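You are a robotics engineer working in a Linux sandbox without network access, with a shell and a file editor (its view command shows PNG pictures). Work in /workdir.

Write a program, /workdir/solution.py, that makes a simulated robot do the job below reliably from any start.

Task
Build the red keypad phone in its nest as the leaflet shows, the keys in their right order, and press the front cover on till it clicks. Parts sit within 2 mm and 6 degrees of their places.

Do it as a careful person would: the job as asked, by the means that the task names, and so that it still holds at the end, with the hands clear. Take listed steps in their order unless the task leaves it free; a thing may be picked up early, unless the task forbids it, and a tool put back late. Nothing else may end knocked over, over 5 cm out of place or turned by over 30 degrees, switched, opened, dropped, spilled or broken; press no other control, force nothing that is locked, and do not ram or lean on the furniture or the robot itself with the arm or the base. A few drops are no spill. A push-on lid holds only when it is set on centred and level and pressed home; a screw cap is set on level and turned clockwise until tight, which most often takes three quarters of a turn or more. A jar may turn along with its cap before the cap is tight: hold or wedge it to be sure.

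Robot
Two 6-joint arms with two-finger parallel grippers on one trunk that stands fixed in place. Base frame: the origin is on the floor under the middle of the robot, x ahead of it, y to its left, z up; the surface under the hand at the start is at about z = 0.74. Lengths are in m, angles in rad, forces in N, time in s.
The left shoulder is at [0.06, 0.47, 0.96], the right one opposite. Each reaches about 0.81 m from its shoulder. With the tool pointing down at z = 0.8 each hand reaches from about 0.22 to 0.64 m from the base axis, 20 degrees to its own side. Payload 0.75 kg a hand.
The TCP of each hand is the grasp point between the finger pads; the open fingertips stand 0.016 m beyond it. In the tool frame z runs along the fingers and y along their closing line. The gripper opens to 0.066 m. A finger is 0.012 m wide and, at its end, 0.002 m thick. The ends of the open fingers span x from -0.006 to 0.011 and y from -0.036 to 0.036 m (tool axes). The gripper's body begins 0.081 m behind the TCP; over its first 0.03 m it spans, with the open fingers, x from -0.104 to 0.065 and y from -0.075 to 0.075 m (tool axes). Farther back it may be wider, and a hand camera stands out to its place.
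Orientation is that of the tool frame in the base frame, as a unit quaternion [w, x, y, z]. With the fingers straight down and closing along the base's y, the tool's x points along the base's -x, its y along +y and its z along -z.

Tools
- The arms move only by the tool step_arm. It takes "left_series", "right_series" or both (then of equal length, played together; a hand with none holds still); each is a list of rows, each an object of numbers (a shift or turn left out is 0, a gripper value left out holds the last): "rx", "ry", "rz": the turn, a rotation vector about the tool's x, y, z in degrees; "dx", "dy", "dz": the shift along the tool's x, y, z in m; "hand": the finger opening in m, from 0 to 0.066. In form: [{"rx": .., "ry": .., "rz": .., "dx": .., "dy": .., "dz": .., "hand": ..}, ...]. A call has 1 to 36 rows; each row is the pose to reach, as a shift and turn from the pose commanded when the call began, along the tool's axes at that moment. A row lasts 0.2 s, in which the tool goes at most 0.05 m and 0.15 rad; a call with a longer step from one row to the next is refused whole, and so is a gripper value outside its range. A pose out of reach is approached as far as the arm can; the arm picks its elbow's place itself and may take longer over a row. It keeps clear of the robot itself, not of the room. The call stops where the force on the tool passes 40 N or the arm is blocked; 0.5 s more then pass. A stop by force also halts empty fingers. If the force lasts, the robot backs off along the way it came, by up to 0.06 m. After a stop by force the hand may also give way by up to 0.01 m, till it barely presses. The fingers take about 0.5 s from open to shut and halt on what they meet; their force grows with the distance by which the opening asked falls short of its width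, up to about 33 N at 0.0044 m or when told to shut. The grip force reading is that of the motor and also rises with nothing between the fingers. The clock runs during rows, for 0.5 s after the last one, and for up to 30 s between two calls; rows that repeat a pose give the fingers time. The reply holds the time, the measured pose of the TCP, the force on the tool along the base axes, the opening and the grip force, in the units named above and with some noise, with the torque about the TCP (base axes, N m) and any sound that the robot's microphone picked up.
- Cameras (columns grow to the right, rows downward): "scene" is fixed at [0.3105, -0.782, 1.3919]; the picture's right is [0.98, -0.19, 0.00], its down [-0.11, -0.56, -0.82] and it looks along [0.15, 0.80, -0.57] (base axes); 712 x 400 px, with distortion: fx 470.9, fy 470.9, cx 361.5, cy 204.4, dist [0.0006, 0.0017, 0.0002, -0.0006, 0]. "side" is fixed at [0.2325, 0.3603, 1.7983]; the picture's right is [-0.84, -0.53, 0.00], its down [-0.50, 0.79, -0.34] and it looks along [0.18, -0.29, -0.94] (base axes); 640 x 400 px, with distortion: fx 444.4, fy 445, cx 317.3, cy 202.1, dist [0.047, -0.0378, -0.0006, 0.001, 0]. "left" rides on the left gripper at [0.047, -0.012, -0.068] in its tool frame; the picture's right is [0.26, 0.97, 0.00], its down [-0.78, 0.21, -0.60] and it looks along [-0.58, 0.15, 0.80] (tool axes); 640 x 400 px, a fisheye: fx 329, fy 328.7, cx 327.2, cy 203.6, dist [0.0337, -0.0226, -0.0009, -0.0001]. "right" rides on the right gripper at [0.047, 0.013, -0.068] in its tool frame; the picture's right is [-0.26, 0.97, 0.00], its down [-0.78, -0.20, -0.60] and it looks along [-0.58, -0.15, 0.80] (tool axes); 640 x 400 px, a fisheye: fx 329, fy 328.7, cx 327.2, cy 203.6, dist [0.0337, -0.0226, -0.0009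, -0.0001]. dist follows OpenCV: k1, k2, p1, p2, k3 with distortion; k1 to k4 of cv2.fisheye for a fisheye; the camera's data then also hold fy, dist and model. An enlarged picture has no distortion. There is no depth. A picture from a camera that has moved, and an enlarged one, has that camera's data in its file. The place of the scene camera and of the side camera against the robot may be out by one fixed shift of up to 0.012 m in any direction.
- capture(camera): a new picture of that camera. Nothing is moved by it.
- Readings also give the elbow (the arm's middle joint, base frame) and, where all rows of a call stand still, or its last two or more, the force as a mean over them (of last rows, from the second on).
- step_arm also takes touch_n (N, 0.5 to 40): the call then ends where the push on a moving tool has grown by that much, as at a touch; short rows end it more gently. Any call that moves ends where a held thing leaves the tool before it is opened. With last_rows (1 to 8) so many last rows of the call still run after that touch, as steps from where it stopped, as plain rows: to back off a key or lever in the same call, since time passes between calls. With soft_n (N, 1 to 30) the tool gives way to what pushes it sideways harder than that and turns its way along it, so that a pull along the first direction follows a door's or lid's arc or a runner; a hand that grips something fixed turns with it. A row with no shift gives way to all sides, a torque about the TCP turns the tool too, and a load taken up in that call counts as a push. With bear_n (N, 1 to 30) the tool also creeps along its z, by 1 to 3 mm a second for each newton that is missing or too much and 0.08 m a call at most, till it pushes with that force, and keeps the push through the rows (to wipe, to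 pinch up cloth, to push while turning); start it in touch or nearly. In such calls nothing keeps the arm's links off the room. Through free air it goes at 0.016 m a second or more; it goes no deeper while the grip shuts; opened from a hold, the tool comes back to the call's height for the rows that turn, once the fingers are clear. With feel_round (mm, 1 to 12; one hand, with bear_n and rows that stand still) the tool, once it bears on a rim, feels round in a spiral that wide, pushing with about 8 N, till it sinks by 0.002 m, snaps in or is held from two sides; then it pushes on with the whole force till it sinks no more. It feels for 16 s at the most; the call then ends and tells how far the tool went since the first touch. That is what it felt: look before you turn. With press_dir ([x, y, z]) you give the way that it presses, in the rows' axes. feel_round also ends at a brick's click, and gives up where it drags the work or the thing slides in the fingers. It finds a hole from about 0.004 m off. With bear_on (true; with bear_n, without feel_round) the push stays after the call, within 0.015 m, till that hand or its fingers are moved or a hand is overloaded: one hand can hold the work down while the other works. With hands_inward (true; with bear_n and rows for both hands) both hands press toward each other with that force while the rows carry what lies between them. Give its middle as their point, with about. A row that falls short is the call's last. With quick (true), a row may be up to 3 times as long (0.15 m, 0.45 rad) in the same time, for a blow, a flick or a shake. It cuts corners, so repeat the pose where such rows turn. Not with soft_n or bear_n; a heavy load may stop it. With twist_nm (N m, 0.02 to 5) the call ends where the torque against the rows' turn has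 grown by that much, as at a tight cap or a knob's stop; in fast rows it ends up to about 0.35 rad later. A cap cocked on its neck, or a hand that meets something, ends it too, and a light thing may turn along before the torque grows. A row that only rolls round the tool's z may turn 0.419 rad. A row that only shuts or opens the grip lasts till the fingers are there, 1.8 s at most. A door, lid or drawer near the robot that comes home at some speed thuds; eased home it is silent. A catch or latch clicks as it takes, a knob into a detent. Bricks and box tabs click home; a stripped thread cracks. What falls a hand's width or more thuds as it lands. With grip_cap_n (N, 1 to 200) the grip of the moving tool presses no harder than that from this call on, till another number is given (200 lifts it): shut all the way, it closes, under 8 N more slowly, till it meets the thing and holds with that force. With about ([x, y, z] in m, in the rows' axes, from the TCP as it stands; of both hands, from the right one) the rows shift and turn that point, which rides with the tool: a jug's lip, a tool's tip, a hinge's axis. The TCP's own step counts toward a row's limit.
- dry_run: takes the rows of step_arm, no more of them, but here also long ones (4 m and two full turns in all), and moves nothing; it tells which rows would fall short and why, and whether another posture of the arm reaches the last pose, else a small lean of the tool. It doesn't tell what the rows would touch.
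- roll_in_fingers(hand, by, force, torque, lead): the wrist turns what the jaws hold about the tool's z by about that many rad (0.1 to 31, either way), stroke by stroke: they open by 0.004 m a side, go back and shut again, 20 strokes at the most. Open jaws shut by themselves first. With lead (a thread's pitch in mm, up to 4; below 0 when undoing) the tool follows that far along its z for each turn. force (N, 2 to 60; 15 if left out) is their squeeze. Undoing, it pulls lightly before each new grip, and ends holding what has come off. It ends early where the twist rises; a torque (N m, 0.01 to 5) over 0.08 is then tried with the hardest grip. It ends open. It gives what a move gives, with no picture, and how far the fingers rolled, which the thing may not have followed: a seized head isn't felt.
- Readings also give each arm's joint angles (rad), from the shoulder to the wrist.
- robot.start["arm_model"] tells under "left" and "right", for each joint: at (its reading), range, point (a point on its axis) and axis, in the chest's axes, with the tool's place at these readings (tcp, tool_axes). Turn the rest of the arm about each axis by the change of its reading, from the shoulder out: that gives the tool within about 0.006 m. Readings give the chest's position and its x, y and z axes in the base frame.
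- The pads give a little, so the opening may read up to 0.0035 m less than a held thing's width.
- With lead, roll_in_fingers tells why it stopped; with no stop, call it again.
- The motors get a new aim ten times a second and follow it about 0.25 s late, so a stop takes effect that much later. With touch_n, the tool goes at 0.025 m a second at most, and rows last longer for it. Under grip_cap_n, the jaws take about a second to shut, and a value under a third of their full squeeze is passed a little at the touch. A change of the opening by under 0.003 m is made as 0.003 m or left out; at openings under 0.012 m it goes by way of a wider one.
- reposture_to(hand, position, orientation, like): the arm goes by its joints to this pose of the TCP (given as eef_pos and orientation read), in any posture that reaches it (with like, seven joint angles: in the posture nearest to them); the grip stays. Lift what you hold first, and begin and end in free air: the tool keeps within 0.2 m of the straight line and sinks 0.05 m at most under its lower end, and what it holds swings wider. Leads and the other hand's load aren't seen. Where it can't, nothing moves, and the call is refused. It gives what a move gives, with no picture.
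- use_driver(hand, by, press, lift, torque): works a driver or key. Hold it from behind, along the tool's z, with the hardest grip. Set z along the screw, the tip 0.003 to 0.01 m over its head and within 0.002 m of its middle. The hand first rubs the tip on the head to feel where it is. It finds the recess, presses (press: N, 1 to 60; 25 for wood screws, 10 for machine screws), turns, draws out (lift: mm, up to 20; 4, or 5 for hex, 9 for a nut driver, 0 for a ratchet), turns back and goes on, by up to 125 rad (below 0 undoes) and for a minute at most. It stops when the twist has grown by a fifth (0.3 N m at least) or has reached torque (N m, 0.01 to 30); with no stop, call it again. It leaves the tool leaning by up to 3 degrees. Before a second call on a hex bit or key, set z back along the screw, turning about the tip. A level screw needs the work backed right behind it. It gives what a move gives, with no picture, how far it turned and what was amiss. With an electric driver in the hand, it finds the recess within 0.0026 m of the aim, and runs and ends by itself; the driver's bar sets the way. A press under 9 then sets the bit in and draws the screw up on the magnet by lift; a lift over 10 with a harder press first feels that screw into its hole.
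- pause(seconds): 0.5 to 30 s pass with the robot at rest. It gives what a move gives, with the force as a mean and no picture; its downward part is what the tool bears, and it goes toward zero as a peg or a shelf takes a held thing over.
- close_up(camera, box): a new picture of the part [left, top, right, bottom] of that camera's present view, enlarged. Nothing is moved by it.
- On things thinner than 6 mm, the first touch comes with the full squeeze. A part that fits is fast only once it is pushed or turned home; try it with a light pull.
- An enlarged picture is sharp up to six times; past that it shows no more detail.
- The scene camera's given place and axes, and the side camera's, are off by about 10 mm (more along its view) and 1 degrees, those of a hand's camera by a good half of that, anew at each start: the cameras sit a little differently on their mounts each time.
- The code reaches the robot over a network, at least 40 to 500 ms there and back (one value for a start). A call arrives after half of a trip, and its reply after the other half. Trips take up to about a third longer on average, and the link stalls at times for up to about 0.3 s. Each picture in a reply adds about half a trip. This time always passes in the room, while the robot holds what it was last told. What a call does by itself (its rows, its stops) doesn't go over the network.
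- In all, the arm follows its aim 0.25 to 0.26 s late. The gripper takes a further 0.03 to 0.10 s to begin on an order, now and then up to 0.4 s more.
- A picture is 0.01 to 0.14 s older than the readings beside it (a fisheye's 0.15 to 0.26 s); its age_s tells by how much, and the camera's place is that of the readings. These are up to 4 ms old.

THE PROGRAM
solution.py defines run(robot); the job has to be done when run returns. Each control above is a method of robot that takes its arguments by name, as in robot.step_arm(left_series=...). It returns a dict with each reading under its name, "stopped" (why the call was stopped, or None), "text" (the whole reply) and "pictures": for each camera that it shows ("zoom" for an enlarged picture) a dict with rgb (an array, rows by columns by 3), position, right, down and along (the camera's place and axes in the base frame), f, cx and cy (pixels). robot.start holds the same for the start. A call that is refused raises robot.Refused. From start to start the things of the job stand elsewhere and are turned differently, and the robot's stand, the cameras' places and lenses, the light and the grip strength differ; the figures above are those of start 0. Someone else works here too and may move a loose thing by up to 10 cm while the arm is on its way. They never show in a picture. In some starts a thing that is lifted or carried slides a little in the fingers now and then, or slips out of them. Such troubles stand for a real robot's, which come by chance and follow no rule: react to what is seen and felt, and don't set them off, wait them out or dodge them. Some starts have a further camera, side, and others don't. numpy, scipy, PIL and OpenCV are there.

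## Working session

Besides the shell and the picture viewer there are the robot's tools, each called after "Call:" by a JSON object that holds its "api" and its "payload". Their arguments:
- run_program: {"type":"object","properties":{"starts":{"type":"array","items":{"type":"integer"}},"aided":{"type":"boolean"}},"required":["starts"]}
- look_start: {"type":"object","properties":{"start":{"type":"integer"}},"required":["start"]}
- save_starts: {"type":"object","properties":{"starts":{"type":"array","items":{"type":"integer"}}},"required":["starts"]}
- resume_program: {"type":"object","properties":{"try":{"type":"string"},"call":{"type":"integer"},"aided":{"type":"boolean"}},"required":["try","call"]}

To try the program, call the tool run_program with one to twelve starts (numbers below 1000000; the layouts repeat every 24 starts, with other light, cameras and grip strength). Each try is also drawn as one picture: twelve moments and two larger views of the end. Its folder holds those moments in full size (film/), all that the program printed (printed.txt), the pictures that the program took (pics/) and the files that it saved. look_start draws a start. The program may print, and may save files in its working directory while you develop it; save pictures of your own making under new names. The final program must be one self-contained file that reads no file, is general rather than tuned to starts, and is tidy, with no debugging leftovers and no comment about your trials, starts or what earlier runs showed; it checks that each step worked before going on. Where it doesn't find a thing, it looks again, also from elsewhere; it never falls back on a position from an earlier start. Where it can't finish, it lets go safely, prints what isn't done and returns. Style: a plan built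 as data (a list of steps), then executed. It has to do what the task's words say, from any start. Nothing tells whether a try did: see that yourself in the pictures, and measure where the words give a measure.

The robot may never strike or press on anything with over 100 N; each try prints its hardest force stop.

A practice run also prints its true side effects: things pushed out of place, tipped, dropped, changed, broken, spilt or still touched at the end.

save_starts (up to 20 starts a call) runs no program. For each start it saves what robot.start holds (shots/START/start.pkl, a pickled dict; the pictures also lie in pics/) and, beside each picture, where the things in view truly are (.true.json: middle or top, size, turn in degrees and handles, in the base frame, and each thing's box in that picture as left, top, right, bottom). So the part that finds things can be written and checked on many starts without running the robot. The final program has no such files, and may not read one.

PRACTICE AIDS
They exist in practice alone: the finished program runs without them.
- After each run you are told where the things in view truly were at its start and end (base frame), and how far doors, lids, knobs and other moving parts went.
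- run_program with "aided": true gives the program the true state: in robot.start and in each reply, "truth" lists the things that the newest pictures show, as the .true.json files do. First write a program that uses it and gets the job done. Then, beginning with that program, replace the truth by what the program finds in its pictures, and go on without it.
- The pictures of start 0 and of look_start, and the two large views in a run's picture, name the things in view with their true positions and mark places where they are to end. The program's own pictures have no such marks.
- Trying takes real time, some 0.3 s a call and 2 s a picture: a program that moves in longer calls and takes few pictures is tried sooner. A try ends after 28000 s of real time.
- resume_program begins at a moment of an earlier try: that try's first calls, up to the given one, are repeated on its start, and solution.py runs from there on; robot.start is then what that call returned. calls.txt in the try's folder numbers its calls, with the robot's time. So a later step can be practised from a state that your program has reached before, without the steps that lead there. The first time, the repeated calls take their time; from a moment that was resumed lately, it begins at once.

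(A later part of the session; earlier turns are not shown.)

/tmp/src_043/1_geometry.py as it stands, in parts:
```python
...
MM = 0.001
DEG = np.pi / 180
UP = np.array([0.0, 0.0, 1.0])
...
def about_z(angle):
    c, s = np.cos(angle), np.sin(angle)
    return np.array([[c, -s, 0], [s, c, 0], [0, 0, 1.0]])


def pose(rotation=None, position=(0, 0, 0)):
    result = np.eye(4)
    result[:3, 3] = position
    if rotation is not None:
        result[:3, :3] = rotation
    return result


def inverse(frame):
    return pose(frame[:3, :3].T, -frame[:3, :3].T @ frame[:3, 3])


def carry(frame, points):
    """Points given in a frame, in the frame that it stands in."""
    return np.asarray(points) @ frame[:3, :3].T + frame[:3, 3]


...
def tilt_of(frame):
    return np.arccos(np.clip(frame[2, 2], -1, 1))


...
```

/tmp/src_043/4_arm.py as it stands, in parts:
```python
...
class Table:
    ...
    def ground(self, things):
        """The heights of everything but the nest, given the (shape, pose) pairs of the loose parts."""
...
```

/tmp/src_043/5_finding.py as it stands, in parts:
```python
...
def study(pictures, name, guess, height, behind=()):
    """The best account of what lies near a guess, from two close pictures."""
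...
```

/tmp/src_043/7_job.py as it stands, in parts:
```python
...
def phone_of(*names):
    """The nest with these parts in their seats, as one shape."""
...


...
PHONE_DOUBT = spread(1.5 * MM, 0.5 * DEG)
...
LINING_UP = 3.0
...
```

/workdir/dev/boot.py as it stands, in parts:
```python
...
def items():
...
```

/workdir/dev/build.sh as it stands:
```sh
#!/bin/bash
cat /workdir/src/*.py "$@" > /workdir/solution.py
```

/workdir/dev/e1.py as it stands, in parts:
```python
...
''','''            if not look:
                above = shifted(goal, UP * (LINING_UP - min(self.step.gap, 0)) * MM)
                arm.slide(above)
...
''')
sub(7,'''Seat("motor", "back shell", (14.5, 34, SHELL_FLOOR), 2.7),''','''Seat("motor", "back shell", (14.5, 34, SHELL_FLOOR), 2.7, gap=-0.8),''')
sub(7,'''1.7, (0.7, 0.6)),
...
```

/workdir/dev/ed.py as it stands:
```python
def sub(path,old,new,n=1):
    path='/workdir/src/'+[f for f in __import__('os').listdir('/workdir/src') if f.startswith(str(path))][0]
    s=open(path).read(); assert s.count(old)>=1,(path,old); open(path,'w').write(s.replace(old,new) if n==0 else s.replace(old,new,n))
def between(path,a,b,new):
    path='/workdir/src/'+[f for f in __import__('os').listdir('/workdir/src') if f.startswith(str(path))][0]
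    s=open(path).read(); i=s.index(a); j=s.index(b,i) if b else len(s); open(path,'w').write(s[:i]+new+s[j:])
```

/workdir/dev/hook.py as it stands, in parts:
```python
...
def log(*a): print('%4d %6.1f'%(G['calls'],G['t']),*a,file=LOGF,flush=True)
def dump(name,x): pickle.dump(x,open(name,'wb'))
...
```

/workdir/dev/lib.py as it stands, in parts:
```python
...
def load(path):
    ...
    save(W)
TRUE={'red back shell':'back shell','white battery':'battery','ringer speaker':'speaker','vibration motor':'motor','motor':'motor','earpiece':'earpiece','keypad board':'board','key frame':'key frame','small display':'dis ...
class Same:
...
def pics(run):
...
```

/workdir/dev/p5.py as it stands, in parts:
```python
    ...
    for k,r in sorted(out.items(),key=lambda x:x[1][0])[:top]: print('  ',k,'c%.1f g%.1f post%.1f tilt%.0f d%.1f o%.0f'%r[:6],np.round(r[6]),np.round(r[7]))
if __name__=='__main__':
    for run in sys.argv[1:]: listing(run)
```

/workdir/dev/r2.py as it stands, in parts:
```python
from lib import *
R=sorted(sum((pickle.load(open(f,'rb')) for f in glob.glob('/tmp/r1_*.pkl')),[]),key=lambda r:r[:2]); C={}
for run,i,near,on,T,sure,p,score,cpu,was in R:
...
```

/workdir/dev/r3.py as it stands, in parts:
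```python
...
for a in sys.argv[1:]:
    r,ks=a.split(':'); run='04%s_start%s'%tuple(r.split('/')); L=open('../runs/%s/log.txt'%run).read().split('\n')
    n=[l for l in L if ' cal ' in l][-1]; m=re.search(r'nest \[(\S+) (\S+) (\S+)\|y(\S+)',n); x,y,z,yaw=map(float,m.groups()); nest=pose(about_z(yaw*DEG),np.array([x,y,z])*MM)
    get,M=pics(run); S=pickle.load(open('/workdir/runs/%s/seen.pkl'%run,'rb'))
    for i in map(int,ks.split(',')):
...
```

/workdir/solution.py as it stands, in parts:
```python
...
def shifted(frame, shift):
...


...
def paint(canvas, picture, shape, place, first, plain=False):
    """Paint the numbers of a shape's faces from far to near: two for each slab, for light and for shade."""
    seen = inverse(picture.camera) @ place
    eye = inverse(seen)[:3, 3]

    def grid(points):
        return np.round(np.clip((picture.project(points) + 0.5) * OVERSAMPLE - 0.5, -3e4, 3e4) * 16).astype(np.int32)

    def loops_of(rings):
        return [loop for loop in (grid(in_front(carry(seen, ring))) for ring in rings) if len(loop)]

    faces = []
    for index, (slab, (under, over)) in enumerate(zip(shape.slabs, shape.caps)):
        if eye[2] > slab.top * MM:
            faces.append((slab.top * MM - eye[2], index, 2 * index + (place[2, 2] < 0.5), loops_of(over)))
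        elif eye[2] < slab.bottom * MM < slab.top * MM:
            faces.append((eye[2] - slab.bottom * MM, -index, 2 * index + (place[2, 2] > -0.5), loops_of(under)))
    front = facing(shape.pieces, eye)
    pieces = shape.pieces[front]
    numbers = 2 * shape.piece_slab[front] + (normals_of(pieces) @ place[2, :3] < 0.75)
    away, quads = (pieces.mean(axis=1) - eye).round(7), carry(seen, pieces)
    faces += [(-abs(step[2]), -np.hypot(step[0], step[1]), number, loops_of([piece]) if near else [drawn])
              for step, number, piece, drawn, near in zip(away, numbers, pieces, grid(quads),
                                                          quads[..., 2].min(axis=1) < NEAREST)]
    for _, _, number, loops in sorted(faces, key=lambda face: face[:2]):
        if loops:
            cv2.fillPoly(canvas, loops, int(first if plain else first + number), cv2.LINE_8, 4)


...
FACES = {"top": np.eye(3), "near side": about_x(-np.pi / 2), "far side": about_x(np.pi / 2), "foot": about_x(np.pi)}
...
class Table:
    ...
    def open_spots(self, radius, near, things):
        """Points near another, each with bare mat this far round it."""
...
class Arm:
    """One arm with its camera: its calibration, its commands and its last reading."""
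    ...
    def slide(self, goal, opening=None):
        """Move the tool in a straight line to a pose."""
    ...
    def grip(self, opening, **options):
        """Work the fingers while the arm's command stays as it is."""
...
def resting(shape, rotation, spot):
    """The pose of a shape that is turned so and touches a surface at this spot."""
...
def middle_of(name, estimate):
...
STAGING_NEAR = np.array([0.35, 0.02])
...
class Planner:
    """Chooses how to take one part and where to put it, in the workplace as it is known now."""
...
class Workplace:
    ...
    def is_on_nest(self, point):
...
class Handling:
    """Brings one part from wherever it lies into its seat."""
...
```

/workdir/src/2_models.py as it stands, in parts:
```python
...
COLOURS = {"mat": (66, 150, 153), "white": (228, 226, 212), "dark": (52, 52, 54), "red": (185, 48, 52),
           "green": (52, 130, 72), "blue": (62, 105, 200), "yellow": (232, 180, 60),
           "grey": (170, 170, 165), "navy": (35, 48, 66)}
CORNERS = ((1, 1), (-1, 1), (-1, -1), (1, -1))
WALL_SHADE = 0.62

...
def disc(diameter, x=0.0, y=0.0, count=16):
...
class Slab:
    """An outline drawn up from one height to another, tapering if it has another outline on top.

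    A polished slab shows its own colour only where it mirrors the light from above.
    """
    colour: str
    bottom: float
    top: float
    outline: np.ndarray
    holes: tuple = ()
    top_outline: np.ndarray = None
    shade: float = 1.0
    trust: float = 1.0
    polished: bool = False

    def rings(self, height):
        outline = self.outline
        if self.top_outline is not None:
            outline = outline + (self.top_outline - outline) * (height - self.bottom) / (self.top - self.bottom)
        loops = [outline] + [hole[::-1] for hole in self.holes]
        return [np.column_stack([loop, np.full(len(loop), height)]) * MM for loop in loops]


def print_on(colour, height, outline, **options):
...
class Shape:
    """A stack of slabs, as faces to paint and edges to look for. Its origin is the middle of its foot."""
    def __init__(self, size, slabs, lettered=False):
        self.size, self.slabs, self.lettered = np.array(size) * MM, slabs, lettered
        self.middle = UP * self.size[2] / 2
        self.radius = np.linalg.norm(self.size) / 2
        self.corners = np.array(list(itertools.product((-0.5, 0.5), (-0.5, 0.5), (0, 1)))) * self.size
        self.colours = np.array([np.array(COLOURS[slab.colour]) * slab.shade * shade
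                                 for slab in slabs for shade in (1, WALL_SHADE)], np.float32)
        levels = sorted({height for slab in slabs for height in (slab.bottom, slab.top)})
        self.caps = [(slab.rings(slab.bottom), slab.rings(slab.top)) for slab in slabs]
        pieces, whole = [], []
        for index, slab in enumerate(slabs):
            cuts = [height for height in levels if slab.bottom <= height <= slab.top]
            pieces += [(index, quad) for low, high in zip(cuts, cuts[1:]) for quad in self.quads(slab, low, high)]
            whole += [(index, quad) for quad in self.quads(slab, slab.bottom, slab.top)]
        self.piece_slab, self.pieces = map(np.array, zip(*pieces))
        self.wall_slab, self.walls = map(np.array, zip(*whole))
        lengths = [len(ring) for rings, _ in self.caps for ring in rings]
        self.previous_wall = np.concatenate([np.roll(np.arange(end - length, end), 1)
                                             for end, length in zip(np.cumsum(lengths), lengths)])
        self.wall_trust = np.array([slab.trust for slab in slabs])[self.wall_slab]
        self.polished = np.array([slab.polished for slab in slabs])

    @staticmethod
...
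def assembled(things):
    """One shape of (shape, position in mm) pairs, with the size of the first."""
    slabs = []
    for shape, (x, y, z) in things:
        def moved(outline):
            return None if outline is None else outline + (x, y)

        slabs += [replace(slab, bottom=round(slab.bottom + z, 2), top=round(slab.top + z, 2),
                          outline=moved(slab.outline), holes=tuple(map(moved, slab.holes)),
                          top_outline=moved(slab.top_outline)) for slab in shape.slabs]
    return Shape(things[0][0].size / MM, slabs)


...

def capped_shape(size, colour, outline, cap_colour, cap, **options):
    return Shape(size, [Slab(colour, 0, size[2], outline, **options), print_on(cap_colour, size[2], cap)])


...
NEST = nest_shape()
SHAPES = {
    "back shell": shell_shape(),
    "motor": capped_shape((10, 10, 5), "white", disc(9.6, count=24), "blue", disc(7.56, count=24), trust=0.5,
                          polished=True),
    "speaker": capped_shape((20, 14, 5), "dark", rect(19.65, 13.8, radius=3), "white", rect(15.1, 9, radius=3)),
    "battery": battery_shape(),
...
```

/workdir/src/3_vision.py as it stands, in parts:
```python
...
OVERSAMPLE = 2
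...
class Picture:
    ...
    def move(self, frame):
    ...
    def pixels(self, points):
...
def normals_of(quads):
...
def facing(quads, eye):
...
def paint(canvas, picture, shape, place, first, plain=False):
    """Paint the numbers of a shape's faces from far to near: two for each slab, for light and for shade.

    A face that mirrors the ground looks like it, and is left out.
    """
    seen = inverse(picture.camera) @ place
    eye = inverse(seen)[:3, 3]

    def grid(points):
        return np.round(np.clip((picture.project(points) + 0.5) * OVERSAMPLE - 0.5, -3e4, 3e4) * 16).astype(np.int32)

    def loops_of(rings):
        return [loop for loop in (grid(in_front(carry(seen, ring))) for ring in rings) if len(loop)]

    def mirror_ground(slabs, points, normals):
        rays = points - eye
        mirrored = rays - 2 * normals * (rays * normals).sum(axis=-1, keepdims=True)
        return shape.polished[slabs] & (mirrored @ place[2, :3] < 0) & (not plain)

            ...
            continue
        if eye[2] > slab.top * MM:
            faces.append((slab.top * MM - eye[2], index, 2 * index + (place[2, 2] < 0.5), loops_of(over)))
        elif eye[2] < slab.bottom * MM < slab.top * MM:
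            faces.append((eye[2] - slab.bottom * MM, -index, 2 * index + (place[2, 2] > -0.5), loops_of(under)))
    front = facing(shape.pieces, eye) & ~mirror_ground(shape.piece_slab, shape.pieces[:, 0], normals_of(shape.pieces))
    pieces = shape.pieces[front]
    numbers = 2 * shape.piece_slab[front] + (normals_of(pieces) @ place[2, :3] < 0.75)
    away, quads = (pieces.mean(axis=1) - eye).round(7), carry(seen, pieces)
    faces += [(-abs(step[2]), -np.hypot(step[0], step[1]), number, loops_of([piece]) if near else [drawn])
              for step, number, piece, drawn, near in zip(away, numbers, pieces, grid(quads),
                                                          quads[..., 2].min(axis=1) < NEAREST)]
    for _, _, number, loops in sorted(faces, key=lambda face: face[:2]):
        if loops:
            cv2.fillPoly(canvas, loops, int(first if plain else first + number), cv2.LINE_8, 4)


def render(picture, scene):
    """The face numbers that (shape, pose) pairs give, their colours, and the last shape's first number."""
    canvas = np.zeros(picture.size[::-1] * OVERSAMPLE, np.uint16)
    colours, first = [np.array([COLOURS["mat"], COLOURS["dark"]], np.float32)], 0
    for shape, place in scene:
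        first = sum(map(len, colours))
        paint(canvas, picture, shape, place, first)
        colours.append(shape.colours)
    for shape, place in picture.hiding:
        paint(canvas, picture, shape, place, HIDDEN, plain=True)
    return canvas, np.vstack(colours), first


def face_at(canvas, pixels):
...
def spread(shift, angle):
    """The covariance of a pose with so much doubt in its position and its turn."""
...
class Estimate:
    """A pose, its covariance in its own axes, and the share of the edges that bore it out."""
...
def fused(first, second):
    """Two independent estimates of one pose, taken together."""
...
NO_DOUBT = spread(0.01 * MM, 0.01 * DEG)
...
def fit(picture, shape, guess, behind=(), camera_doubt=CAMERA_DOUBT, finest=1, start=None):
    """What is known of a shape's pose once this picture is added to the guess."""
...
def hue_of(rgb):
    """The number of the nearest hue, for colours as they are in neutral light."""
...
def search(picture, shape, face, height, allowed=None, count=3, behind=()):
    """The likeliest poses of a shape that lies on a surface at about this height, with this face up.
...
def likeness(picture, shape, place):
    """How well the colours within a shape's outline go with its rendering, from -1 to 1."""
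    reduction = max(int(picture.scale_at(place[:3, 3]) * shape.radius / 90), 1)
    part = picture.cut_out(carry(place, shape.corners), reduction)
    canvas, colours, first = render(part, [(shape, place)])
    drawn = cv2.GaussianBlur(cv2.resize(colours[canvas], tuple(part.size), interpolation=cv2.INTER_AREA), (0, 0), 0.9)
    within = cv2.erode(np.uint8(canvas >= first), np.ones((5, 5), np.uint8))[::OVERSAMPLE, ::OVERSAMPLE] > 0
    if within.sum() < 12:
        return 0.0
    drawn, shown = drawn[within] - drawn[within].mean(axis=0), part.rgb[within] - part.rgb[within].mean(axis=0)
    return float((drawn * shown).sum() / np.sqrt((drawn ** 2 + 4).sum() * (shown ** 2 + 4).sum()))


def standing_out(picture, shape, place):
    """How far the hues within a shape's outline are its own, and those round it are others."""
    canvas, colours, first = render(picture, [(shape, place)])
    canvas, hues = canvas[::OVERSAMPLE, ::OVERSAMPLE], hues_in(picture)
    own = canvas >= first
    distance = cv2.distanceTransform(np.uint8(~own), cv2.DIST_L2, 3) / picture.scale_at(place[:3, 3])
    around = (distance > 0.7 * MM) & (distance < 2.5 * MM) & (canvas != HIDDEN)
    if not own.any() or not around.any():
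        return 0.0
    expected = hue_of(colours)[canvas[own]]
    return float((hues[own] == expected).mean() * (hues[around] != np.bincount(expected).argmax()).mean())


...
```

View /workdir/dev/v.png

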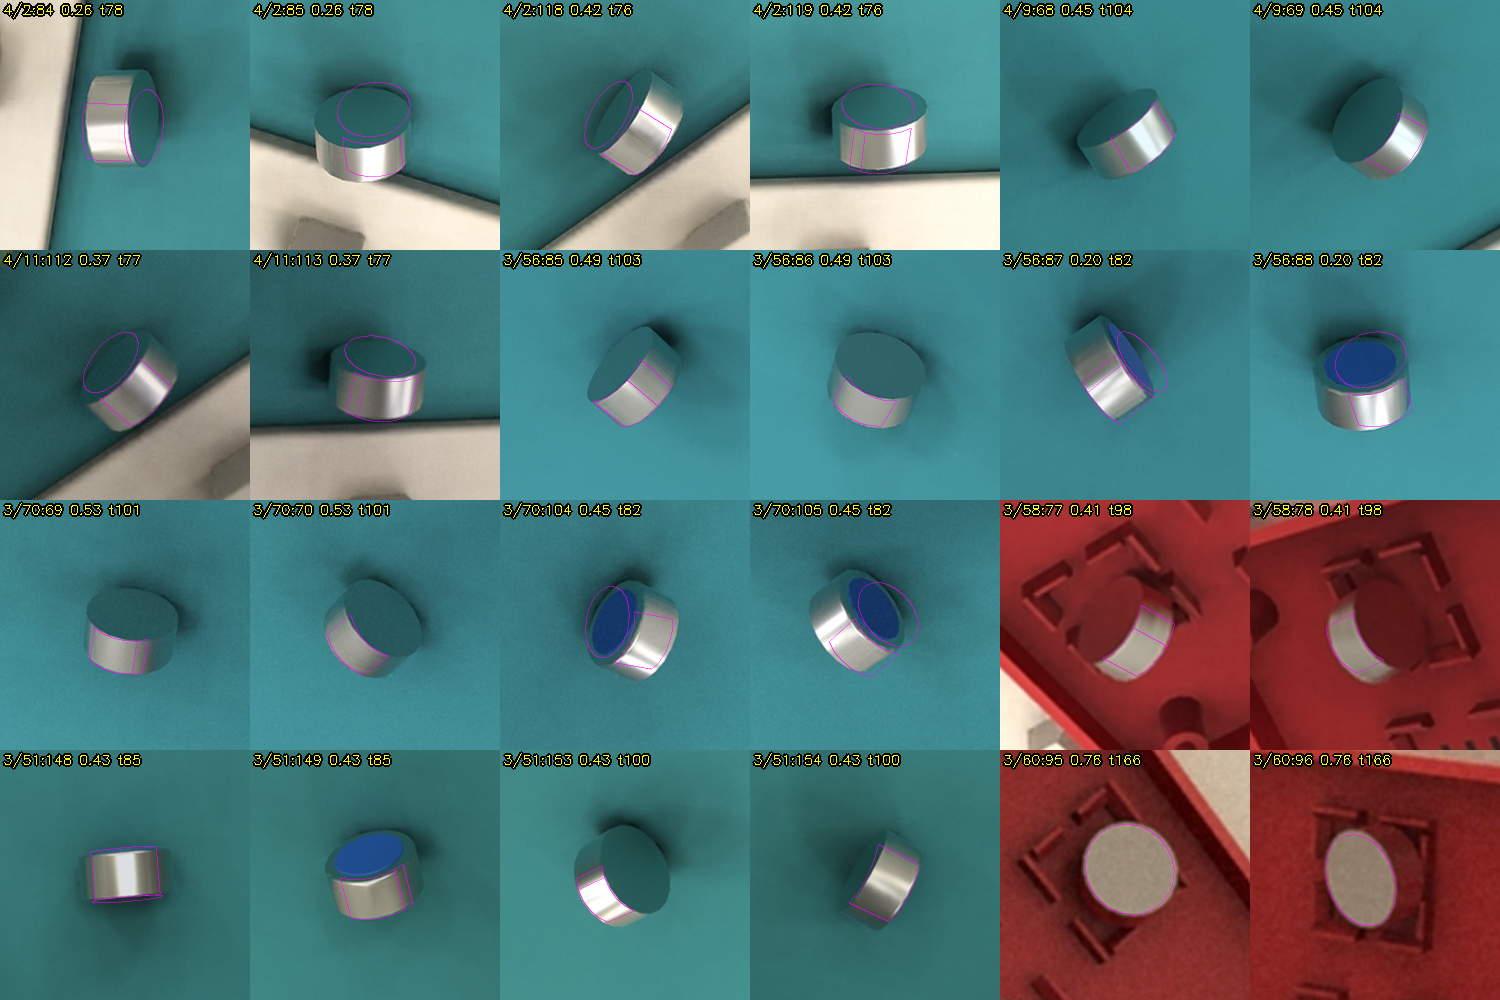

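```bash
cd /workdir/dev; export OMP_NUM_THREADS=1 OPENBLAS_NUM_THREADS=1; python - <<'E'
from ed import *
sub(2,'''    A polished slab shows its own colour only where it mirrors the light from above.
''','''    A polished slab shows its own colour only where it mirrors the light, and elsewhere that of the ground.
''')
sub(2,'''        self.polished = np.array([slab.polished for slab in slabs])
''','''        self.mirrors = np.array([slab.polished and shaded for slab in slabs for shaded in (False, True)])
''')
sub(2,'''                          top_outline=moved(slab.top_outline)) for slab in shape.slabs]''','''                          top_outline=moved(slab.top_outline), polished=False) for slab in shape.slabs]''')
sub(2,'''def capped_shape(size, colour, outline, cap_colour, cap, **options):
    return Shape(size, [Slab(colour, 0, size[2], outline, **options), print_on(cap_colour, size[2], cap)])''','''def motor_shape():
    return Shape((10, 10, 5), [Slab("white", 0, 5, disc(9.8, count=24), trust=0.5, polished=True),
                               print_on("blue", 5, disc(7.56, count=24), trust=2)])


def capped_shape(size, colour, outline, cap_colour, cap):
    return Shape(size, [Slab(colour, 0, size[2], outline), print_on(cap_colour, size[2], cap)])''')
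between(2,'''    "motor": capped_shape(''','''    "speaker"''','''    "motor": motor_shape(),
''')
sub(2,'''WALL_SHADE = 0.62''','''WALL_SHADE, MIRROR_SHADE = 0.62, 0.72''')
between(3,'''    def mirror_ground(slabs''','''    away, quads =''','''    def number_of(slabs, points, normals, upright):
        rays = (points - eye) / np.linalg.norm(points - eye, axis=-1, keepdims=True)
        mirrored = rays - 2 * normals * (rays * normals).sum(axis=-1, keepdims=True)
        return 2 * slabs + np.where(shape.mirrors[2 * slabs + 1], mirrored @ place[2, :3] < -0.3,
                                    normals @ place[2, :3] < upright)

    faces, caps = [], [number_of(np.arange(len(shape.slabs)), shape.middle, side * UP, 0.5) for side in (-1, 1)]
    for index, (slab, (under, over)) in enumerate(zip(shape.slabs, shape.caps)):
        if eye[2] > slab.top * MM:
            faces.append((slab.top * MM - eye[2], index, caps[1][index], loops_of(over)))
        elif eye[2] < slab.bottom * MM < slab.top * MM:
            faces.append((eye[2] - slab.bottom * MM, -index, caps[0][index], loops_of(under)))
    front = facing(shape.pieces, eye)
    pieces = shape.pieces[front]
    numbers = number_of(shape.piece_slab[front], pieces[:, 0], normals_of(pieces), 0.75)
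''')
sub(3,'''for light and for shade.

    A face that mirrors the ground looks like it, and is left out.
    """''','''for light and for shade."""''')
sub(3,'''        first = sum(map(len, colours))
        paint(canvas, picture, shape, place, first)
        colours.append(shape.colours)
''','''        first, ground = len(colours), colours[face_at(canvas, picture.pixels(carry(place, shape.middle)))]
        paint(canvas, picture, shape, place, first)
        colours = np.vstack([colours, np.where(shape.mirrors[:, None], MIRROR_SHADE * ground, shape.colours)])
''')
sub(3,'''    colours, first = [np.array([COLOURS["mat"], COLOURS["dark"]], np.float32)], 0''','''    colours, first = np.array([COLOURS["mat"], COLOURS["dark"]], np.float32), 0''')
sub(3,'''    return canvas, np.vstack(colours), first''','''    return canvas, colours, first''')
sub(3,'''    own = canvas >= first
''','''    own = np.append(np.zeros(first, bool), ~shape.mirrors)[canvas]
''')
E
python r3.py 4/2:85,119 4/9:69 4/11:113 3/56:86,88 3/70:70,105 3/58:78 3/51:149,154 3/60:96
```

```text
4/2 85 0.00 [501.4 286.4 749.4|y-73.1 t95.1] ['top0 s0.00 l-0.15 o0.18', 'top0 s0.12 l0.65 o0.14'] T 509 282 738|y-75 t92] cpu 6
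4/2 119 0.48 [502.5 286.7 746.8|y108.8 t97.7] ['top0 s0.60 l0.84 o0.79', 'top0 s0.62 l0.79 o0.77'] T 509 282 738|y-75 t92] cpu 5
4/9 69 0.49 [531.6 306.9 744.6|y-62.2 t100.3] ['top0 s0.54 l0.76 o0.90', 'top0 s0.51 l0.80 o0.97'] T 529 309 740|y50 t92] cpu 4
4/11 113 0.42 [505.3 338.2 742.4|y-85.0 t97.2] ['top0 s0.56 l0.80 o0.77', 'top0 s0.60 l0.71 o0.71'] T 509 337 740|y-83 t92] cpu 4
3/56 86 0.42 [347.0 18.2 746.3|y-52.5 t97.0] ['top0 s0.47 l0.86 o0.88', 'top0 s0.63 l0.93 o0.97'] T 342 17 738|y-62 t92] cpu 8
3/56 88 0.43 [347.1 18.2 746.0|y118.8 t89.1] ['top0 s0.51 l0.70 o0.85', 'top1 s0.57 l0.80 o0.87'] T 342 17 738|y-62 t92] cpu 17
3/70 70 0.53 [448.3 -91.1 744.7|y27.7 t99.2] ['top0 s0.65 l0.86 o0.81', 'top0 s0.66 l0.90 o0.89'] T 452 -91 738|y33 t92] cpu 7
3/70 105 0.61 [448.0 -90.5 744.4|y31.0 t93.8] ['top0 s0.61 l0.89 o0.99', 'top0 s0.63 l0.88 o0.97'] T 452 -91 738|y33 t92] cpu 10
3/58 78 0.60 [575.2 11.8 757.4|y98.4 t96.4] ['top0 s0.66 l0.84 o0.93', 'top0 s0.62 l0.87 o0.96'] T 570 14 749|y108 t92] cpu 6
3/51 149 0.35 [352.3 21.8 746.6|y148.3 t90.8] ['top0 s0.43 l0.49 o0.81', 'top0 s0.56 l0.77 o0.91'] T 349 24 738|y148 t92] cpu 7
3/51 154 0.00 [351.8 20.8 747.2|y-30.0 t51.9] ['top0 s0.13 l0.39 o0.48', 'top1 s0.01 l0.04 o0.26'] T 349 24 738|y148 t92] cpu 10
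3/60 96 0.72 [570.8 5.3 754.8|y-67.2 t164.2] ['top0 s0.82 l0.88 o1.00', 'top0 s0.72 l0.88 o1.00'] T 567 12 751|y-4 t164] cpu 7
```

View /workdir/dev/v.png

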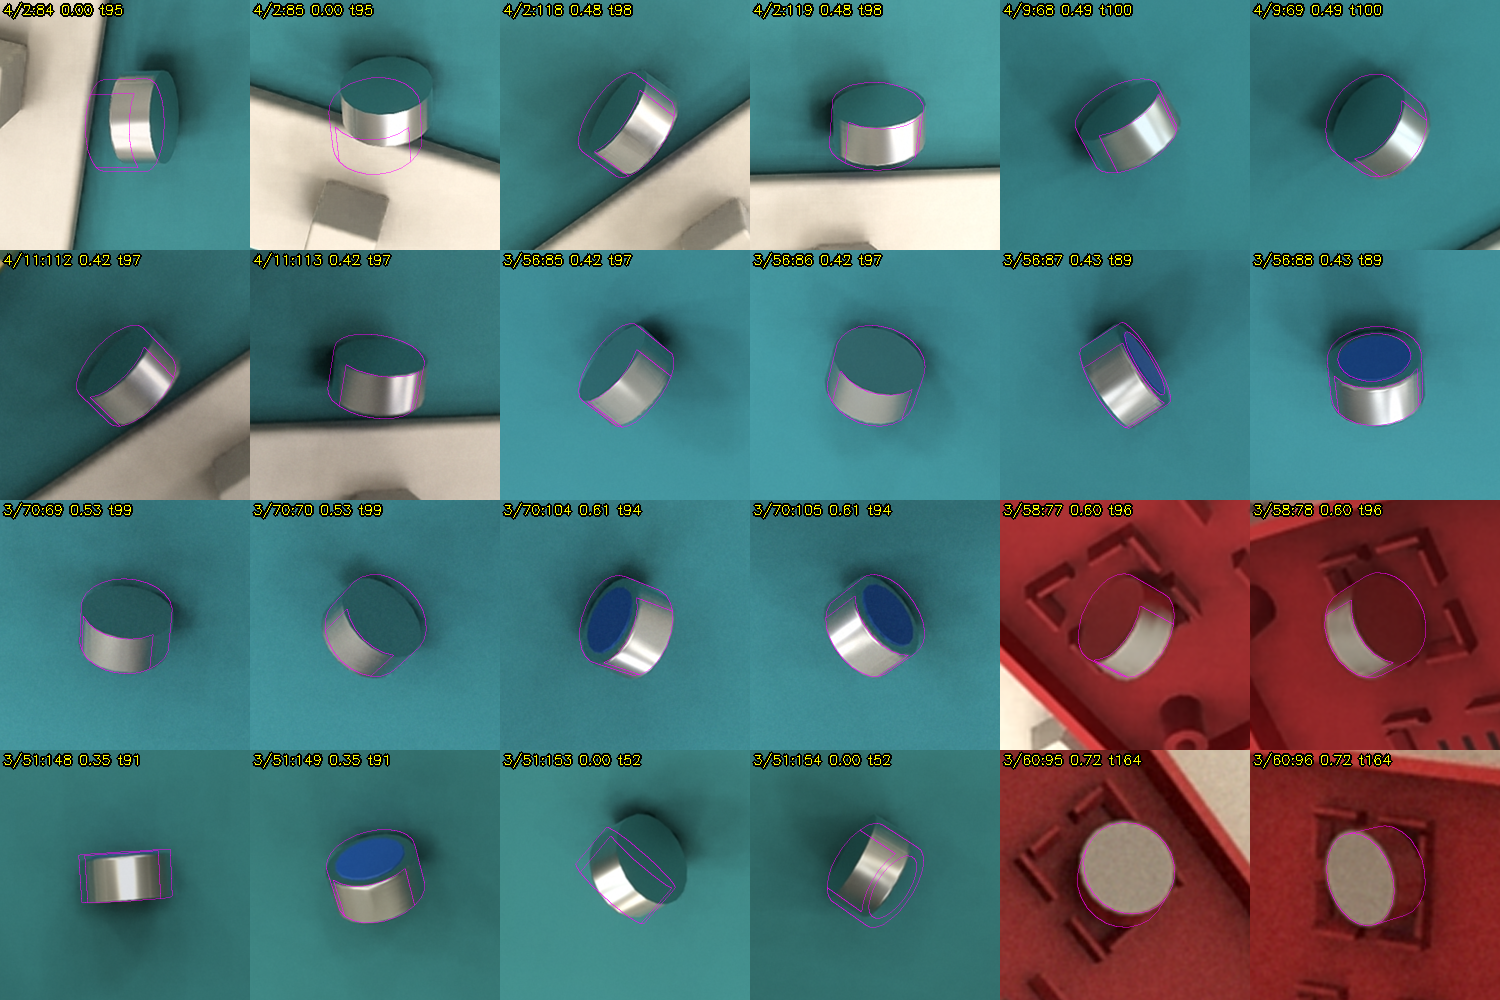

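```bash
cd /workdir/dev; export OMP_NUM_THREADS=1 OPENBLAS_NUM_THREADS=1; cat > r4.py <<'E'
from lib import *
import lib,re
R={(r[0][2:].replace('_start','/'),r[1]):r for f in glob.glob('/tmp/r1_*.pkl') for r in pickle.load(open(f,'rb'))}
def case(r,i):
    run='04%s_start%s'%tuple(r.split('/')); L=open('../runs/%s/log.txt'%run).read().split('\n')
    n=[l for l in L if ' cal ' in l][-1]; m=re.search(r'nest \[(\S+) (\S+) (\S+)\|y(\S+)',n); x,y,z,yaw=map(float,m.groups()); nest=pose(about_z(yaw*DEG),np.array([x,y,z])*MM)
    get,M=pics(run); S=pickle.load(open('/workdir/runs/%s/seen.pkl'%run,'rb')); q=[q for j,n,q in S if j==i and n=='motor'][0]; ps=[get(i-1),get(i)]; phone=phone_of('back shell') if not run.startswith('044') else NEST
    if np.abs(carry(inverse(nest),carry(q,SHAPES['motor'].middle))[:2]/(0.045,0.08)).max()<1:
        for p in ps:
            s=fit(p,phone,Estimate(nest,PHONE_DOUBT),camera_doubt=NO_DOUBT)
            if s.score>0.4: p.move(inverse(s.pose@inverse(nest)))
    return ps,q,nest,[(phone,nest)]
if __name__=='__main__':
  if not os.path.exists('/tmp/r4.pkl'):
    C=[]
    for r,i in [('4/2',119),('4/9',69),('4/11',113),('3/56',86),('3/56',88),('3/70',70),('3/70',105),('3/58',78),('3/51',149),('3/60',96)]+[k for k,v in sorted(R.items()) if v[4][4]<8 and v[2] and v[5]>0][::3]:
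        ps,q,nest,b=case(r,i); e=study(ps,'motor',Estimate(q,spread(2.5*MM,6*DEG)),nest[2,3],b)[2]; C.append((r,i,e.pose))
    pickle.dump(C,open('/tmp/r4.pkl','wb'))
  C=[(case(r,i),p) for r,i,p in pickle.load(open('/tmp/r4.pkl','rb'))]
  for d,h,b,ms in eval(sys.argv[1]):
    lib.MIRROR_SHADE=ms; sh=Shape((10,10,5),[Slab('white',b,h,disc(d,count=24),trust=0.5,polished=True),print_on('blue',max(h,4.9),disc(7.56,count=24),trust=2)]); S=[];T=[]
    for (ps,q,nest,bh),p in C:
        es=[fit(x,sh,Estimate(p,spread(1.5*MM,6*DEG)),bh) for x in ps]; e=fused(*es); S.append([x.score for x in es]); T.append(tilt_of(e.pose)/DEG)
    S=np.array(S); print(d,h,b,ms,'rim %.2f min %.2f'%(S[:9].mean(),S[:9].min()),'down %.2f'%S[9].mean(),'up %.2f min %.2f'%(S[10:].mean(),S[10:].min()),'tilt',np.round(T[:10]),'%.1f'%np.mean(T[10:]),flush=True)
E
time python r4.py "[(9.8,5,0,.72),(9.6,5,0,.72),(9.4,5,0,.72),(9.6,4.7,0,.72),(9.6,4.4,0,.72),(9.6,4.7,0.3,.72),(9.6,4.7,0,.82),(9.6,4.7,0,.9),(9.8,4.7,0,.82)]"
```

```text
9.8 5 0 0.72 rim 0.58 min 0.35 down 0.79 up 0.67 min 0.43 tilt [ 98. 100.  97.  97.  89.  99.  94.  96.  91. 166.] 1.9
9.6 5 0 0.72 rim 0.56 min 0.36 down 0.71 up 0.70 min 0.43 tilt [ 98. 101.  98.  97.  89. 100.  94.  96.  89. 166.] 1.6
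9.4 5 0 0.72 rim 0.54 min 0.37 down 0.58 up 0.71 min 0.42 tilt [ 99. 100.  98.  98.  89. 101.  95.  97.  90. 166.] 1.3
9.6 4.7 0 0.72 rim 0.57 min 0.48 down 0.70 up 0.70 min 0.44 tilt [ 98. 101.  97.  98.  91. 100.  94.  95.  88. 166.] 1.5
9.6 4.4 0 0.72 rim 0.50 min 0.42 down 0.71 up 0.70 min 0.42 tilt [ 98. 101.  97.  99.  93. 100.  94.  93.  93. 166.] 1.3
9.6 4.7 0.3 0.72 rim 0.52 min 0.40 down 0.68 up 0.70 min 0.43 tilt [ 98. 101.  97.  98.  91. 100.  94.  93.  92. 166.] 1.2
9.6 4.7 0 0.82 rim 0.61 min 0.45 down 0.74 up 0.72 min 0.42 tilt [ 98. 100.  97.  97.  91. 100.  94.  95.  88. 166.] 1.4
9.6 4.7 0 0.9 rim 0.65 min 0.40 down 0.77 up 0.73 min 0.44 tilt [ 98.  99.  97.  96.  90.  99.  92.  95.  88. 166.] 1.4
9.8 4.7 0 0.82 rim 0.64 min 0.48 down 0.82 up 0.69 min 0.45 tilt [ 98.  99.  97.  97.  91.  99.  93.  95.  90. 165.] 1.6
real	2m13.962s
user	2m13.301s
sys	0m0.578s
```

```bash
cd /workdir/dev; export OMP_NUM_THREADS=1 OPENBLAS_NUM_THREADS=1; sed -i "s/for d,h,b,ms in eval/for d,d2,h,b,ms in eval/; s/disc(d,count=24),trust=0.5/disc(d,count=24),(),disc(d2,count=24),trust=0.5/; s/print(d,h,b,ms/print(d,d2,h,b,ms/" r4.py; (python r4.py "[(10,9.6,4.8,0,.86),(10,9.4,4.8,0,.86),(10,9.6,5,0,.86)]" & python r4.py "[(9.9,9.5,4.7,0,.86),(10,9.6,4.8,0,.93),(10.1,9.6,4.8,0.1,.86)]"; wait)
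```

```text
10 9.6 4.8 0 0.86 rim 0.64 min 0.46 down 0.88 up 0.72 min 0.43 tilt [ 97.  99.  96.  96.  89.  98.  92.  94.  90. 165.] 1.6
9.9 9.5 4.7 0 0.86 rim 0.61 min 0.43 down 0.87 up 0.73 min 0.43 tilt [ 97.  99.  96.  96.  90.  98.  92.  94.  90. 165.] 1.2
10 9.6 4.8 0 0.93 rim 0.67 min 0.34 down 0.91 up 0.73 min 0.45 tilt [ 97.  98.  96.  96.  85.  97.  91.  94.  90. 165.] 1.6
10 9.4 4.8 0 0.86 rim 0.62 min 0.43 down 0.89 up 0.74 min 0.42 tilt [ 97.  99.  96.  96.  89.  98.  92.  94.  89. 165.] 1.3
10.1 9.6 4.8 0.1 0.86 rim 0.62 min 0.46 down 0.89 up 0.71 min 0.45 tilt [ 97.  99.  96.  95.  89.  97.  92.  93.  90. 165.] 1.6
10 9.6 5 0 0.86 rim 0.61 min 0.35 down 0.89 up 0.71 min 0.44 tilt [ 97.  99.  97.  96.  88.  98.  93.  95.  89. 165.] 1.5
```

```bash
cd /workdir/dev; export OMP_NUM_THREADS=1 OPENBLAS_NUM_THREADS=1; python - <<'E'
from ed import *
between(2,'def motor_shape','def capped_shape','''def motor_shape():
    return Shape((10, 10, 5), [Slab("white", 0, 4.8, disc(10, count=24), (), disc(9.6, count=24), 1, 0.5, True),
                               print_on("blue", 4.9, disc(7.56, count=24), trust=2)])


''')
sub(2,'0.62, 0.72','0.62, 0.88')
E
cat > r5.py <<'E'
from lib import *
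import lib
from r4 import case
C=[(case(r,i),p) for r,i,p in pickle.load(open('/tmp/r4.pkl','rb'))[:10]]
U=[]
for f in sorted(glob.glob('../runs/040*/seen.pkl')):
    run=f.split('/')[2]; get,M=pics(run); S=[(j,q) for j,n,q in pickle.load(open(f,'rb')) if n=='motor']
    j,q=S[0]; U.append(([get(j-1),get(j),get(j+1)],q))
old=Shape((10,10,5),[Slab('white',0,5,disc(9.6,count=24),trust=0.25),print_on('blue',5,disc(7.56,count=24))])
for tb,tc in eval(sys.argv[1]):
    sh=old if tb==0 else Shape((10,10,5),[Slab('white',0,4.8,disc(10,count=24),(),disc(9.6,count=24),1,tb,True),print_on('blue',4.9,disc(7.56,count=24),trust=tc)])
    S=np.array([[fit(x,sh,Estimate(p,spread(1.5*MM,6*DEG)),bh).score for x in ps] for (ps,q,nest,bh),p in C])
    V=np.array([[(e.score,likeness(x,sh,e.pose)) for x in ps for e in [fit(x,sh,Estimate(q,spread(1.5*MM,3*DEG)))]] for ps,q in U])
    print(tb,tc,'rim %.2f min %.2f'%(S[:9].mean(),S[:9].min()),'rack score',V[:,:2,0].mean().round(2),np.sort(V[:,:2,0].ravel())[:4],'like',V[:,:2,1].mean().round(2),np.sort(V[:,:2,1].ravel())[:3],'hover',V[:,2].mean(0),V[:,2].min(0),flush=True)
E
(python r5.py "[(0,0),(0.5,2),(0.5,3)]" & python r5.py "[(0.35,2),(0.7,3),(0.5,4)]"; wait)
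```

```text
0.35 2 rim 0.62 min 0.43 rack score 0.76 [0.5  0.51 0.57 0.6 ] like 0.73 [0.45 0.47 0.55] hover [0.93 0.92] [0.89 0.88]
0 0 rim 0.36 min 0.22 rack score 0.67 [0.42 0.43 0.53 0.53] like 0.86 [0.66 0.68 0.75] hover [0.91 0.93] [0.85 0.88]
0.7 3 rim 0.65 min 0.43 rack score 0.73 [0.48 0.49 0.54 0.57] like 0.74 [0.49 0.5  0.56] hover [0.92 0.92] [0.87 0.88]
0.5 2 rim 0.65 min 0.44 rack score 0.72 [0.45 0.46 0.51 0.56] like 0.74 [0.46 0.48 0.55] hover [0.92 0.92] [0.86 0.88]
0.5 3 rim 0.65 min 0.43 rack score 0.77 [0.5  0.51 0.57 0.62] like 0.74 [0.47 0.5  0.55] hover [0.93 0.92] [0.89 0.88]
0.5 4 rim 0.65 min 0.42 rack score 0.79 [0.56 0.58 0.59 0.65] like 0.74 [0.5  0.52 0.55] hover [0.94 0.92] [0.91 0.88]
```

```bash
cd /workdir/dev; export OMP_NUM_THREADS=1 OPENBLAS_NUM_THREADS=1; python - <<'E'
from ed import *
sub(2,'disc(7.56, count=24), trust=2)','disc(7.56, count=24), trust=3.5)')
sub(3,'''    canvas, colours, first = render(part, [(shape, place)])
    drawn =''','''    canvas, colours, first = render(part, [(shape, place)])
    if shape.mirrors.any():
        colours[first:][shape.mirrors] = np.median(part.rgb[canvas[::OVERSAMPLE, ::OVERSAMPLE] < first], axis=0)
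    drawn =''')
E
python r5.py "[(0.5,3.5)]" & python r3.py 4/2:85 3/51:154 4/11:73,78 3/50:65,72 3/52:101 3/49:72 3/51:90 ; wait
```

```text
0.5 3.5 rim 0.65 min 0.44 rack score 0.78 [0.54 0.56 0.59 0.63] like 0.83 [0.72 0.73 0.74] hover [0.94 0.87] [0.9  0.85]
4/2 85 0.36 [503.2 286.2 746.4|y101.0 t97.4] ['top0 s0.67 l0.83 o0.90', 'top0 s0.57 l0.82 o0.63'] T 509 282 738|y-75 t92] cpu 4
3/51 154 0.42 [352.8 21.6 745.9|y144.1 t97.0] ['top0 s0.56 l0.83 o0.81', 'top0 s0.52 l0.73 o0.80'] T 349 24 738|y148 t92] cpu 6
4/11 73 0.35 [505.7 338.1 744.9|y88.9 t106.1] ['top0 s0.59 l0.76 o0.98', 'top0 s0.44 l0.56 o0.80'] T 509 337 740|y-83 t92] cpu 5
4/11 78 0.00 [504.1 336.8 746.9|y-84.9 t96.0] ['top0 s0.00 l-0.23 o0.14', 'top0 s0.17 l0.53 o0.15'] T 509 337 740|y-83 t92] cpu 6
3/50 65 0.61 [566.4 15.4 757.2|y33.2 t90.6] ['top0 s0.62 l0.88 o0.98', 'top0 s0.75 l0.81 o0.96'] T 570 11 751|y-161 t92] cpu 6
3/50 72 0.62 [567.1 16.1 755.6|y-142.1 t97.8] ['top0 s0.65 l0.92 o0.98', 'top0 s0.71 l0.78 o0.86'] T 570 11 751|y-161 t92] cpu 6
3/52 101 0.42 [350.2 17.0 746.1|y119.7 t95.9] ['top1 s0.56 l0.75 o0.84', 'top0 s0.82 l0.57 o0.86'] T 353 11 739|y137 t92] cpu 17
3/49 72 0.43 [363.2 54.3 749.0|y-27.8 t92.1] ['top0 s0.54 l0.84 o0.85', 'top0 s0.58 l0.72 o0.75'] T 360 51 738|y-30 t92] cpu 9
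3/51 90 0.61 [574.4 8.5 757.2|y150.1 t92.1] ['top0 s0.69 l0.89 o0.94', 'top1 s0.78 l0.78 o0.94'] T 570 11 749|y-25 t92] cpu 7
```

View /workdir/dev/v.png

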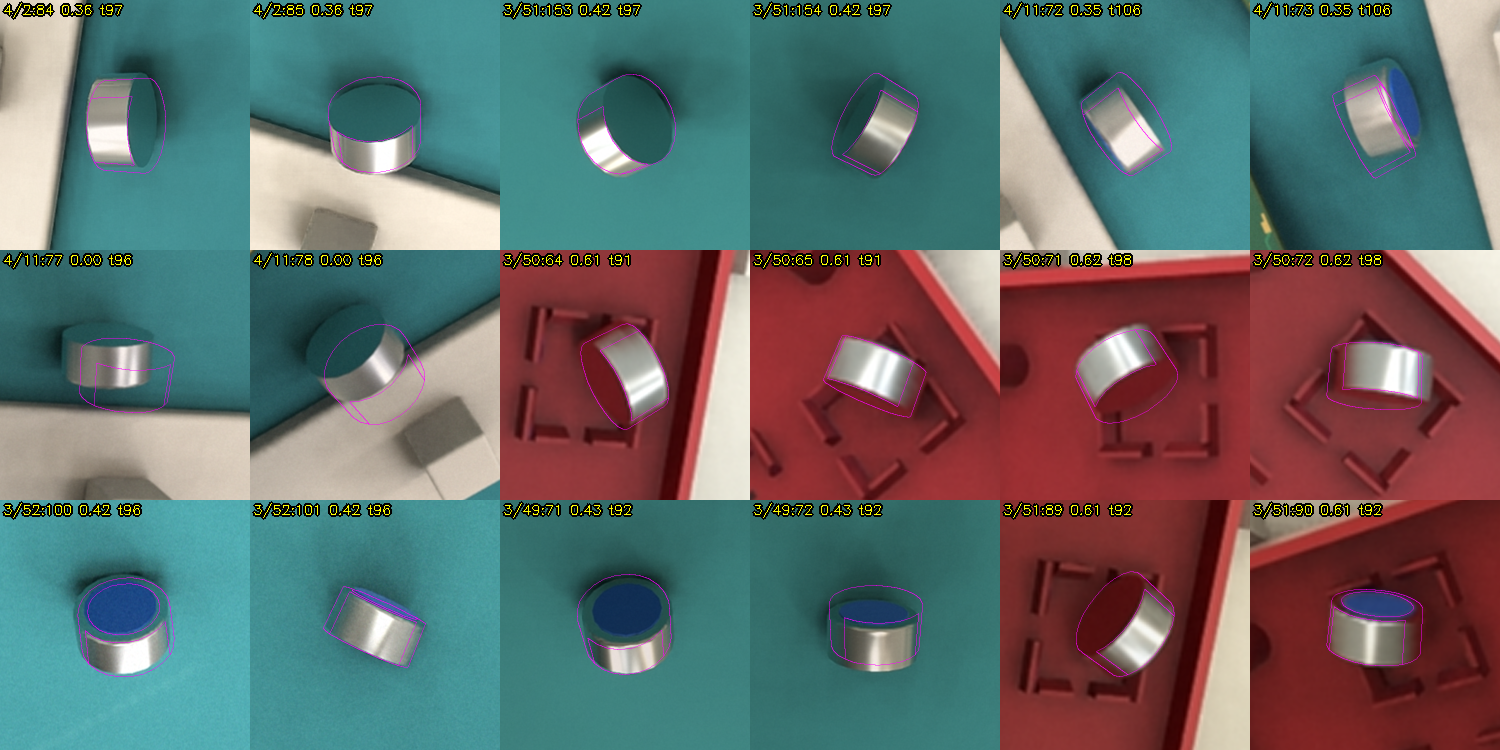

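```bash
cd /workdir/dev; export OMP_NUM_THREADS=1 OPENBLAS_NUM_THREADS=1; python - <<'E'
from ed import *
sub(3,'''    own = np.append(np.zeros(first, bool), ~shape.mirrors)[canvas]
''','''    own = canvas >= first
''')
sub(3,'''    expected = hue_of(colours)[canvas[own]]
    return float((hues[own] == expected).mean() * (hues[around] != np.bincount(expected).argmax()).mean())''','''    expected, mirroring = hue_of(colours)[canvas[own]], shape.mirrors[canvas[own] - first]
    commonest = np.bincount(expected, ~mirroring).argmax()
    expected[mirroring] = np.bincount(hues[around]).argmax()
    return float((hues[own] == expected).mean() * (hues[around] != commonest).mean())''')
sub(7,'2.7, gap=-0.8)','2.7, gap=0.2)')
sub(7,'(LINING_UP - min(self.step.gap, 0)) * MM','LINING_UP * MM')
E
python r3.py 3/49:72,77,109 3/56:81 3/60:99,104 > /tmp/a.txt & python r3.py 4/2:85 3/50:110,118,126 3/58:73 4/7:61,66 3/52:106; wait; cat /tmp/a.txt
```

```text
4/2 85 0.40 [503.1 286.0 746.1|y-77.9 t98.0] ['top0 s0.68 l0.83 o0.88', 'top0 s0.57 l0.83 o0.70'] T 509 282 738|y-75 t92] cpu 4
3/50 110 0.49 [566.9 15.1 756.4|y33.9 t90.1] ['top0 s0.51 l0.94 o0.94', 'top0 s0.56 l0.94 o0.95'] T 571 10 751|y-161 t92] cpu 5
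3/50 118 0.45 [566.5 15.4 756.8|y-145.6 t91.5] ['top0 s0.49 l0.94 o0.91', 'top0 s0.54 l0.95 o0.95'] T 571 10 751|y-161 t92] cpu 6
3/50 126 0.00 [564.4 22.7 755.1|y-146.5 t89.0] ['top1 s0.00 l-0.26 o0.23', 'top1 s0.00 l-0.19 o0.20'] T 579 22 749|y20 t92] cpu 6
3/58 73 0.66 [575.3 11.5 757.9|y97.0 t95.7] ['top0 s0.77 l0.78 o0.92', 'top0 s0.68 l0.97 o0.97'] T 570 14 749|y108 t92] cpu 6
4/7 61 0.00 [486.1 286.5 756.0|y-89.3 t0.2] ['top1 s0.04 l-0.18 o0.53', 'top1 s0.04 l-0.42 o0.36'] T 480 281 742|y-89 t92] cpu 6
4/7 66 0.28 [487.8 287.0 748.3|y90.5 t89.7] ['top1 s0.63 l0.89 o0.00', 'top0 s0.42 l0.74 o0.01'] T 480 281 742|y-89 t92] cpu 6
3/52 106 0.69 [349.6 16.7 745.4|y-51.9 t96.6] ['top0 s0.72 l0.88 o0.96', 'top0 s0.71 l0.94 o0.97'] T 353 11 739|y137 t92] cpu 7
3/49 72 0.25 [362.7 52.8 747.1|y-30.1 t88.5] ['top1 s0.59 l0.84 o0.90', 'top1 s0.39 l0.72 o0.82'] T 360 51 738|y-30 t92] cpu 9
3/49 77 0.60 [361.9 52.4 747.4|y-23.4 t96.8] ['top0 s0.68 l0.76 o0.89', 'top0 s0.68 l0.95 o0.97'] T 360 51 738|y-30 t92] cpu 8
3/49 109 0.38 [363.1 53.8 747.3|y167.4 t75.8] ['top1 s0.53 l0.74 o0.72', 'top1 s0.44 l0.87 o0.78'] T 360 51 738|y-30 t92] cpu 14
3/56 81 0.40 [346.9 17.9 746.3|y-59.0 t94.9] ['top1 s0.54 l0.77 o0.86', 'top0 s0.51 l0.62 o0.80'] T 342 17 738|y-62 t92] cpu 15
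3/60 99 0.53 [571.7 5.1 753.7|y-119.3 t163.7] ['top0 s0.89 l0.99 o0.98', 'top0 s0.71 l0.70 o0.74'] T 567 12 751|y-4 t164] cpu 5
3/60 104 0.84 [570.9 5.2 754.3|y95.4 t163.5] ['top0 s0.86 l0.99 o0.97', 'top0 s0.88 l0.99 o1.00'] T 567 12 751|y-4 t164] cpu 6
```

```bash
cd /workdir/dev; export OMP_NUM_THREADS=1 OPENBLAS_NUM_THREADS=1; cat > x12.py <<'E'
LUCK=np.random.default_rng(int.from_bytes(os.urandom(4),'little')); MODE={'force':None}
TODO=[str(LUCK.choice(['drop','table'])),str(LUCK.choice(['pocket','fall']))]
_stag=Planner.stagings.func
def stagings(pl):
    if not hasattr(pl,'_st'):
        if MODE['force'] in('pocket','table'):
            spots=[pl.seat[:3,3]] if MODE['force']=='pocket' else pl.place.table.open_spots(0.04,STAGING_NEAR+LUCK.uniform(-0.03,0.08,2),pl.others)
            pl._st=sorted([(5+LUCK.uniform(0,3),resting(pl.shape,about_z(y*DEG)@FACES[f],s)) for s in spots for y in range(0,360,30) for f in('near side','far side')],key=lambda o:o[0])
        else: pl._st=_stag(pl)
    return pl._st
Planner.stagings=property(stagings)
_mh=Handling.measure_hold
def measure_hold(h,pic,holds,slips,*x):
    if MODE['force']=='drop' or (MODE['force']=='fall' and x):
        if x: h.arm.slide(shifted(h.arm.tool,UP*0.02+np.append(LUCK.uniform(-0.006,0.006,2),0)))
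        MODE['force']=None; h.arm.grip(0.02); h.arm.grip(0.0)
    return _mh(h,pic,holds,slips,*x)
Handling.measure_hold=measure_hold
_move=Handling.move
def move(h,seen,may_seat=True):
    if h.name=='motor' and TODO and tilt_of(seen.pose)<15*DEG and not h.place.is_on_nest(middle_of('motor',seen)):
        MODE['force']=TODO.pop(0); log(' FORCED',MODE['force']); h.place.blamed['motor'][:]=h.place.blamed['motor'][:1]; h.place.surveys=min(h.place.surveys,1)
        try: _move(h,seen,MODE['force'] in('drop','fall'))
        finally: MODE['force']=None
        h.place.blamed['motor'][:]=[(x,0.0) for x,_ in h.place.blamed['motor'][:1]]
    else: _move(h,seen,may_seat)
Handling.move=move
E
cat > cap.py <<'E'
_photo2=Arm.photo
def photo(self,*a,**k):
    if G['t']>CAP: log('TIME CAP'); raise RuntimeError('time cap')
    return _photo2(self,*a,**k)
Arm.photo=photo
CAP=2500
E
./build.sh hook.py cap.py x12.py; python -c "import ast;ast.parse(open('../solution.py').read())"; cp -r ../src /tmp/src_045; (nohup sh -c 'python r1.py 0 2 & python r1.py 1 2; wait' >/tmp/r1.log 2>&1 &)
```

```text
(no output)
```

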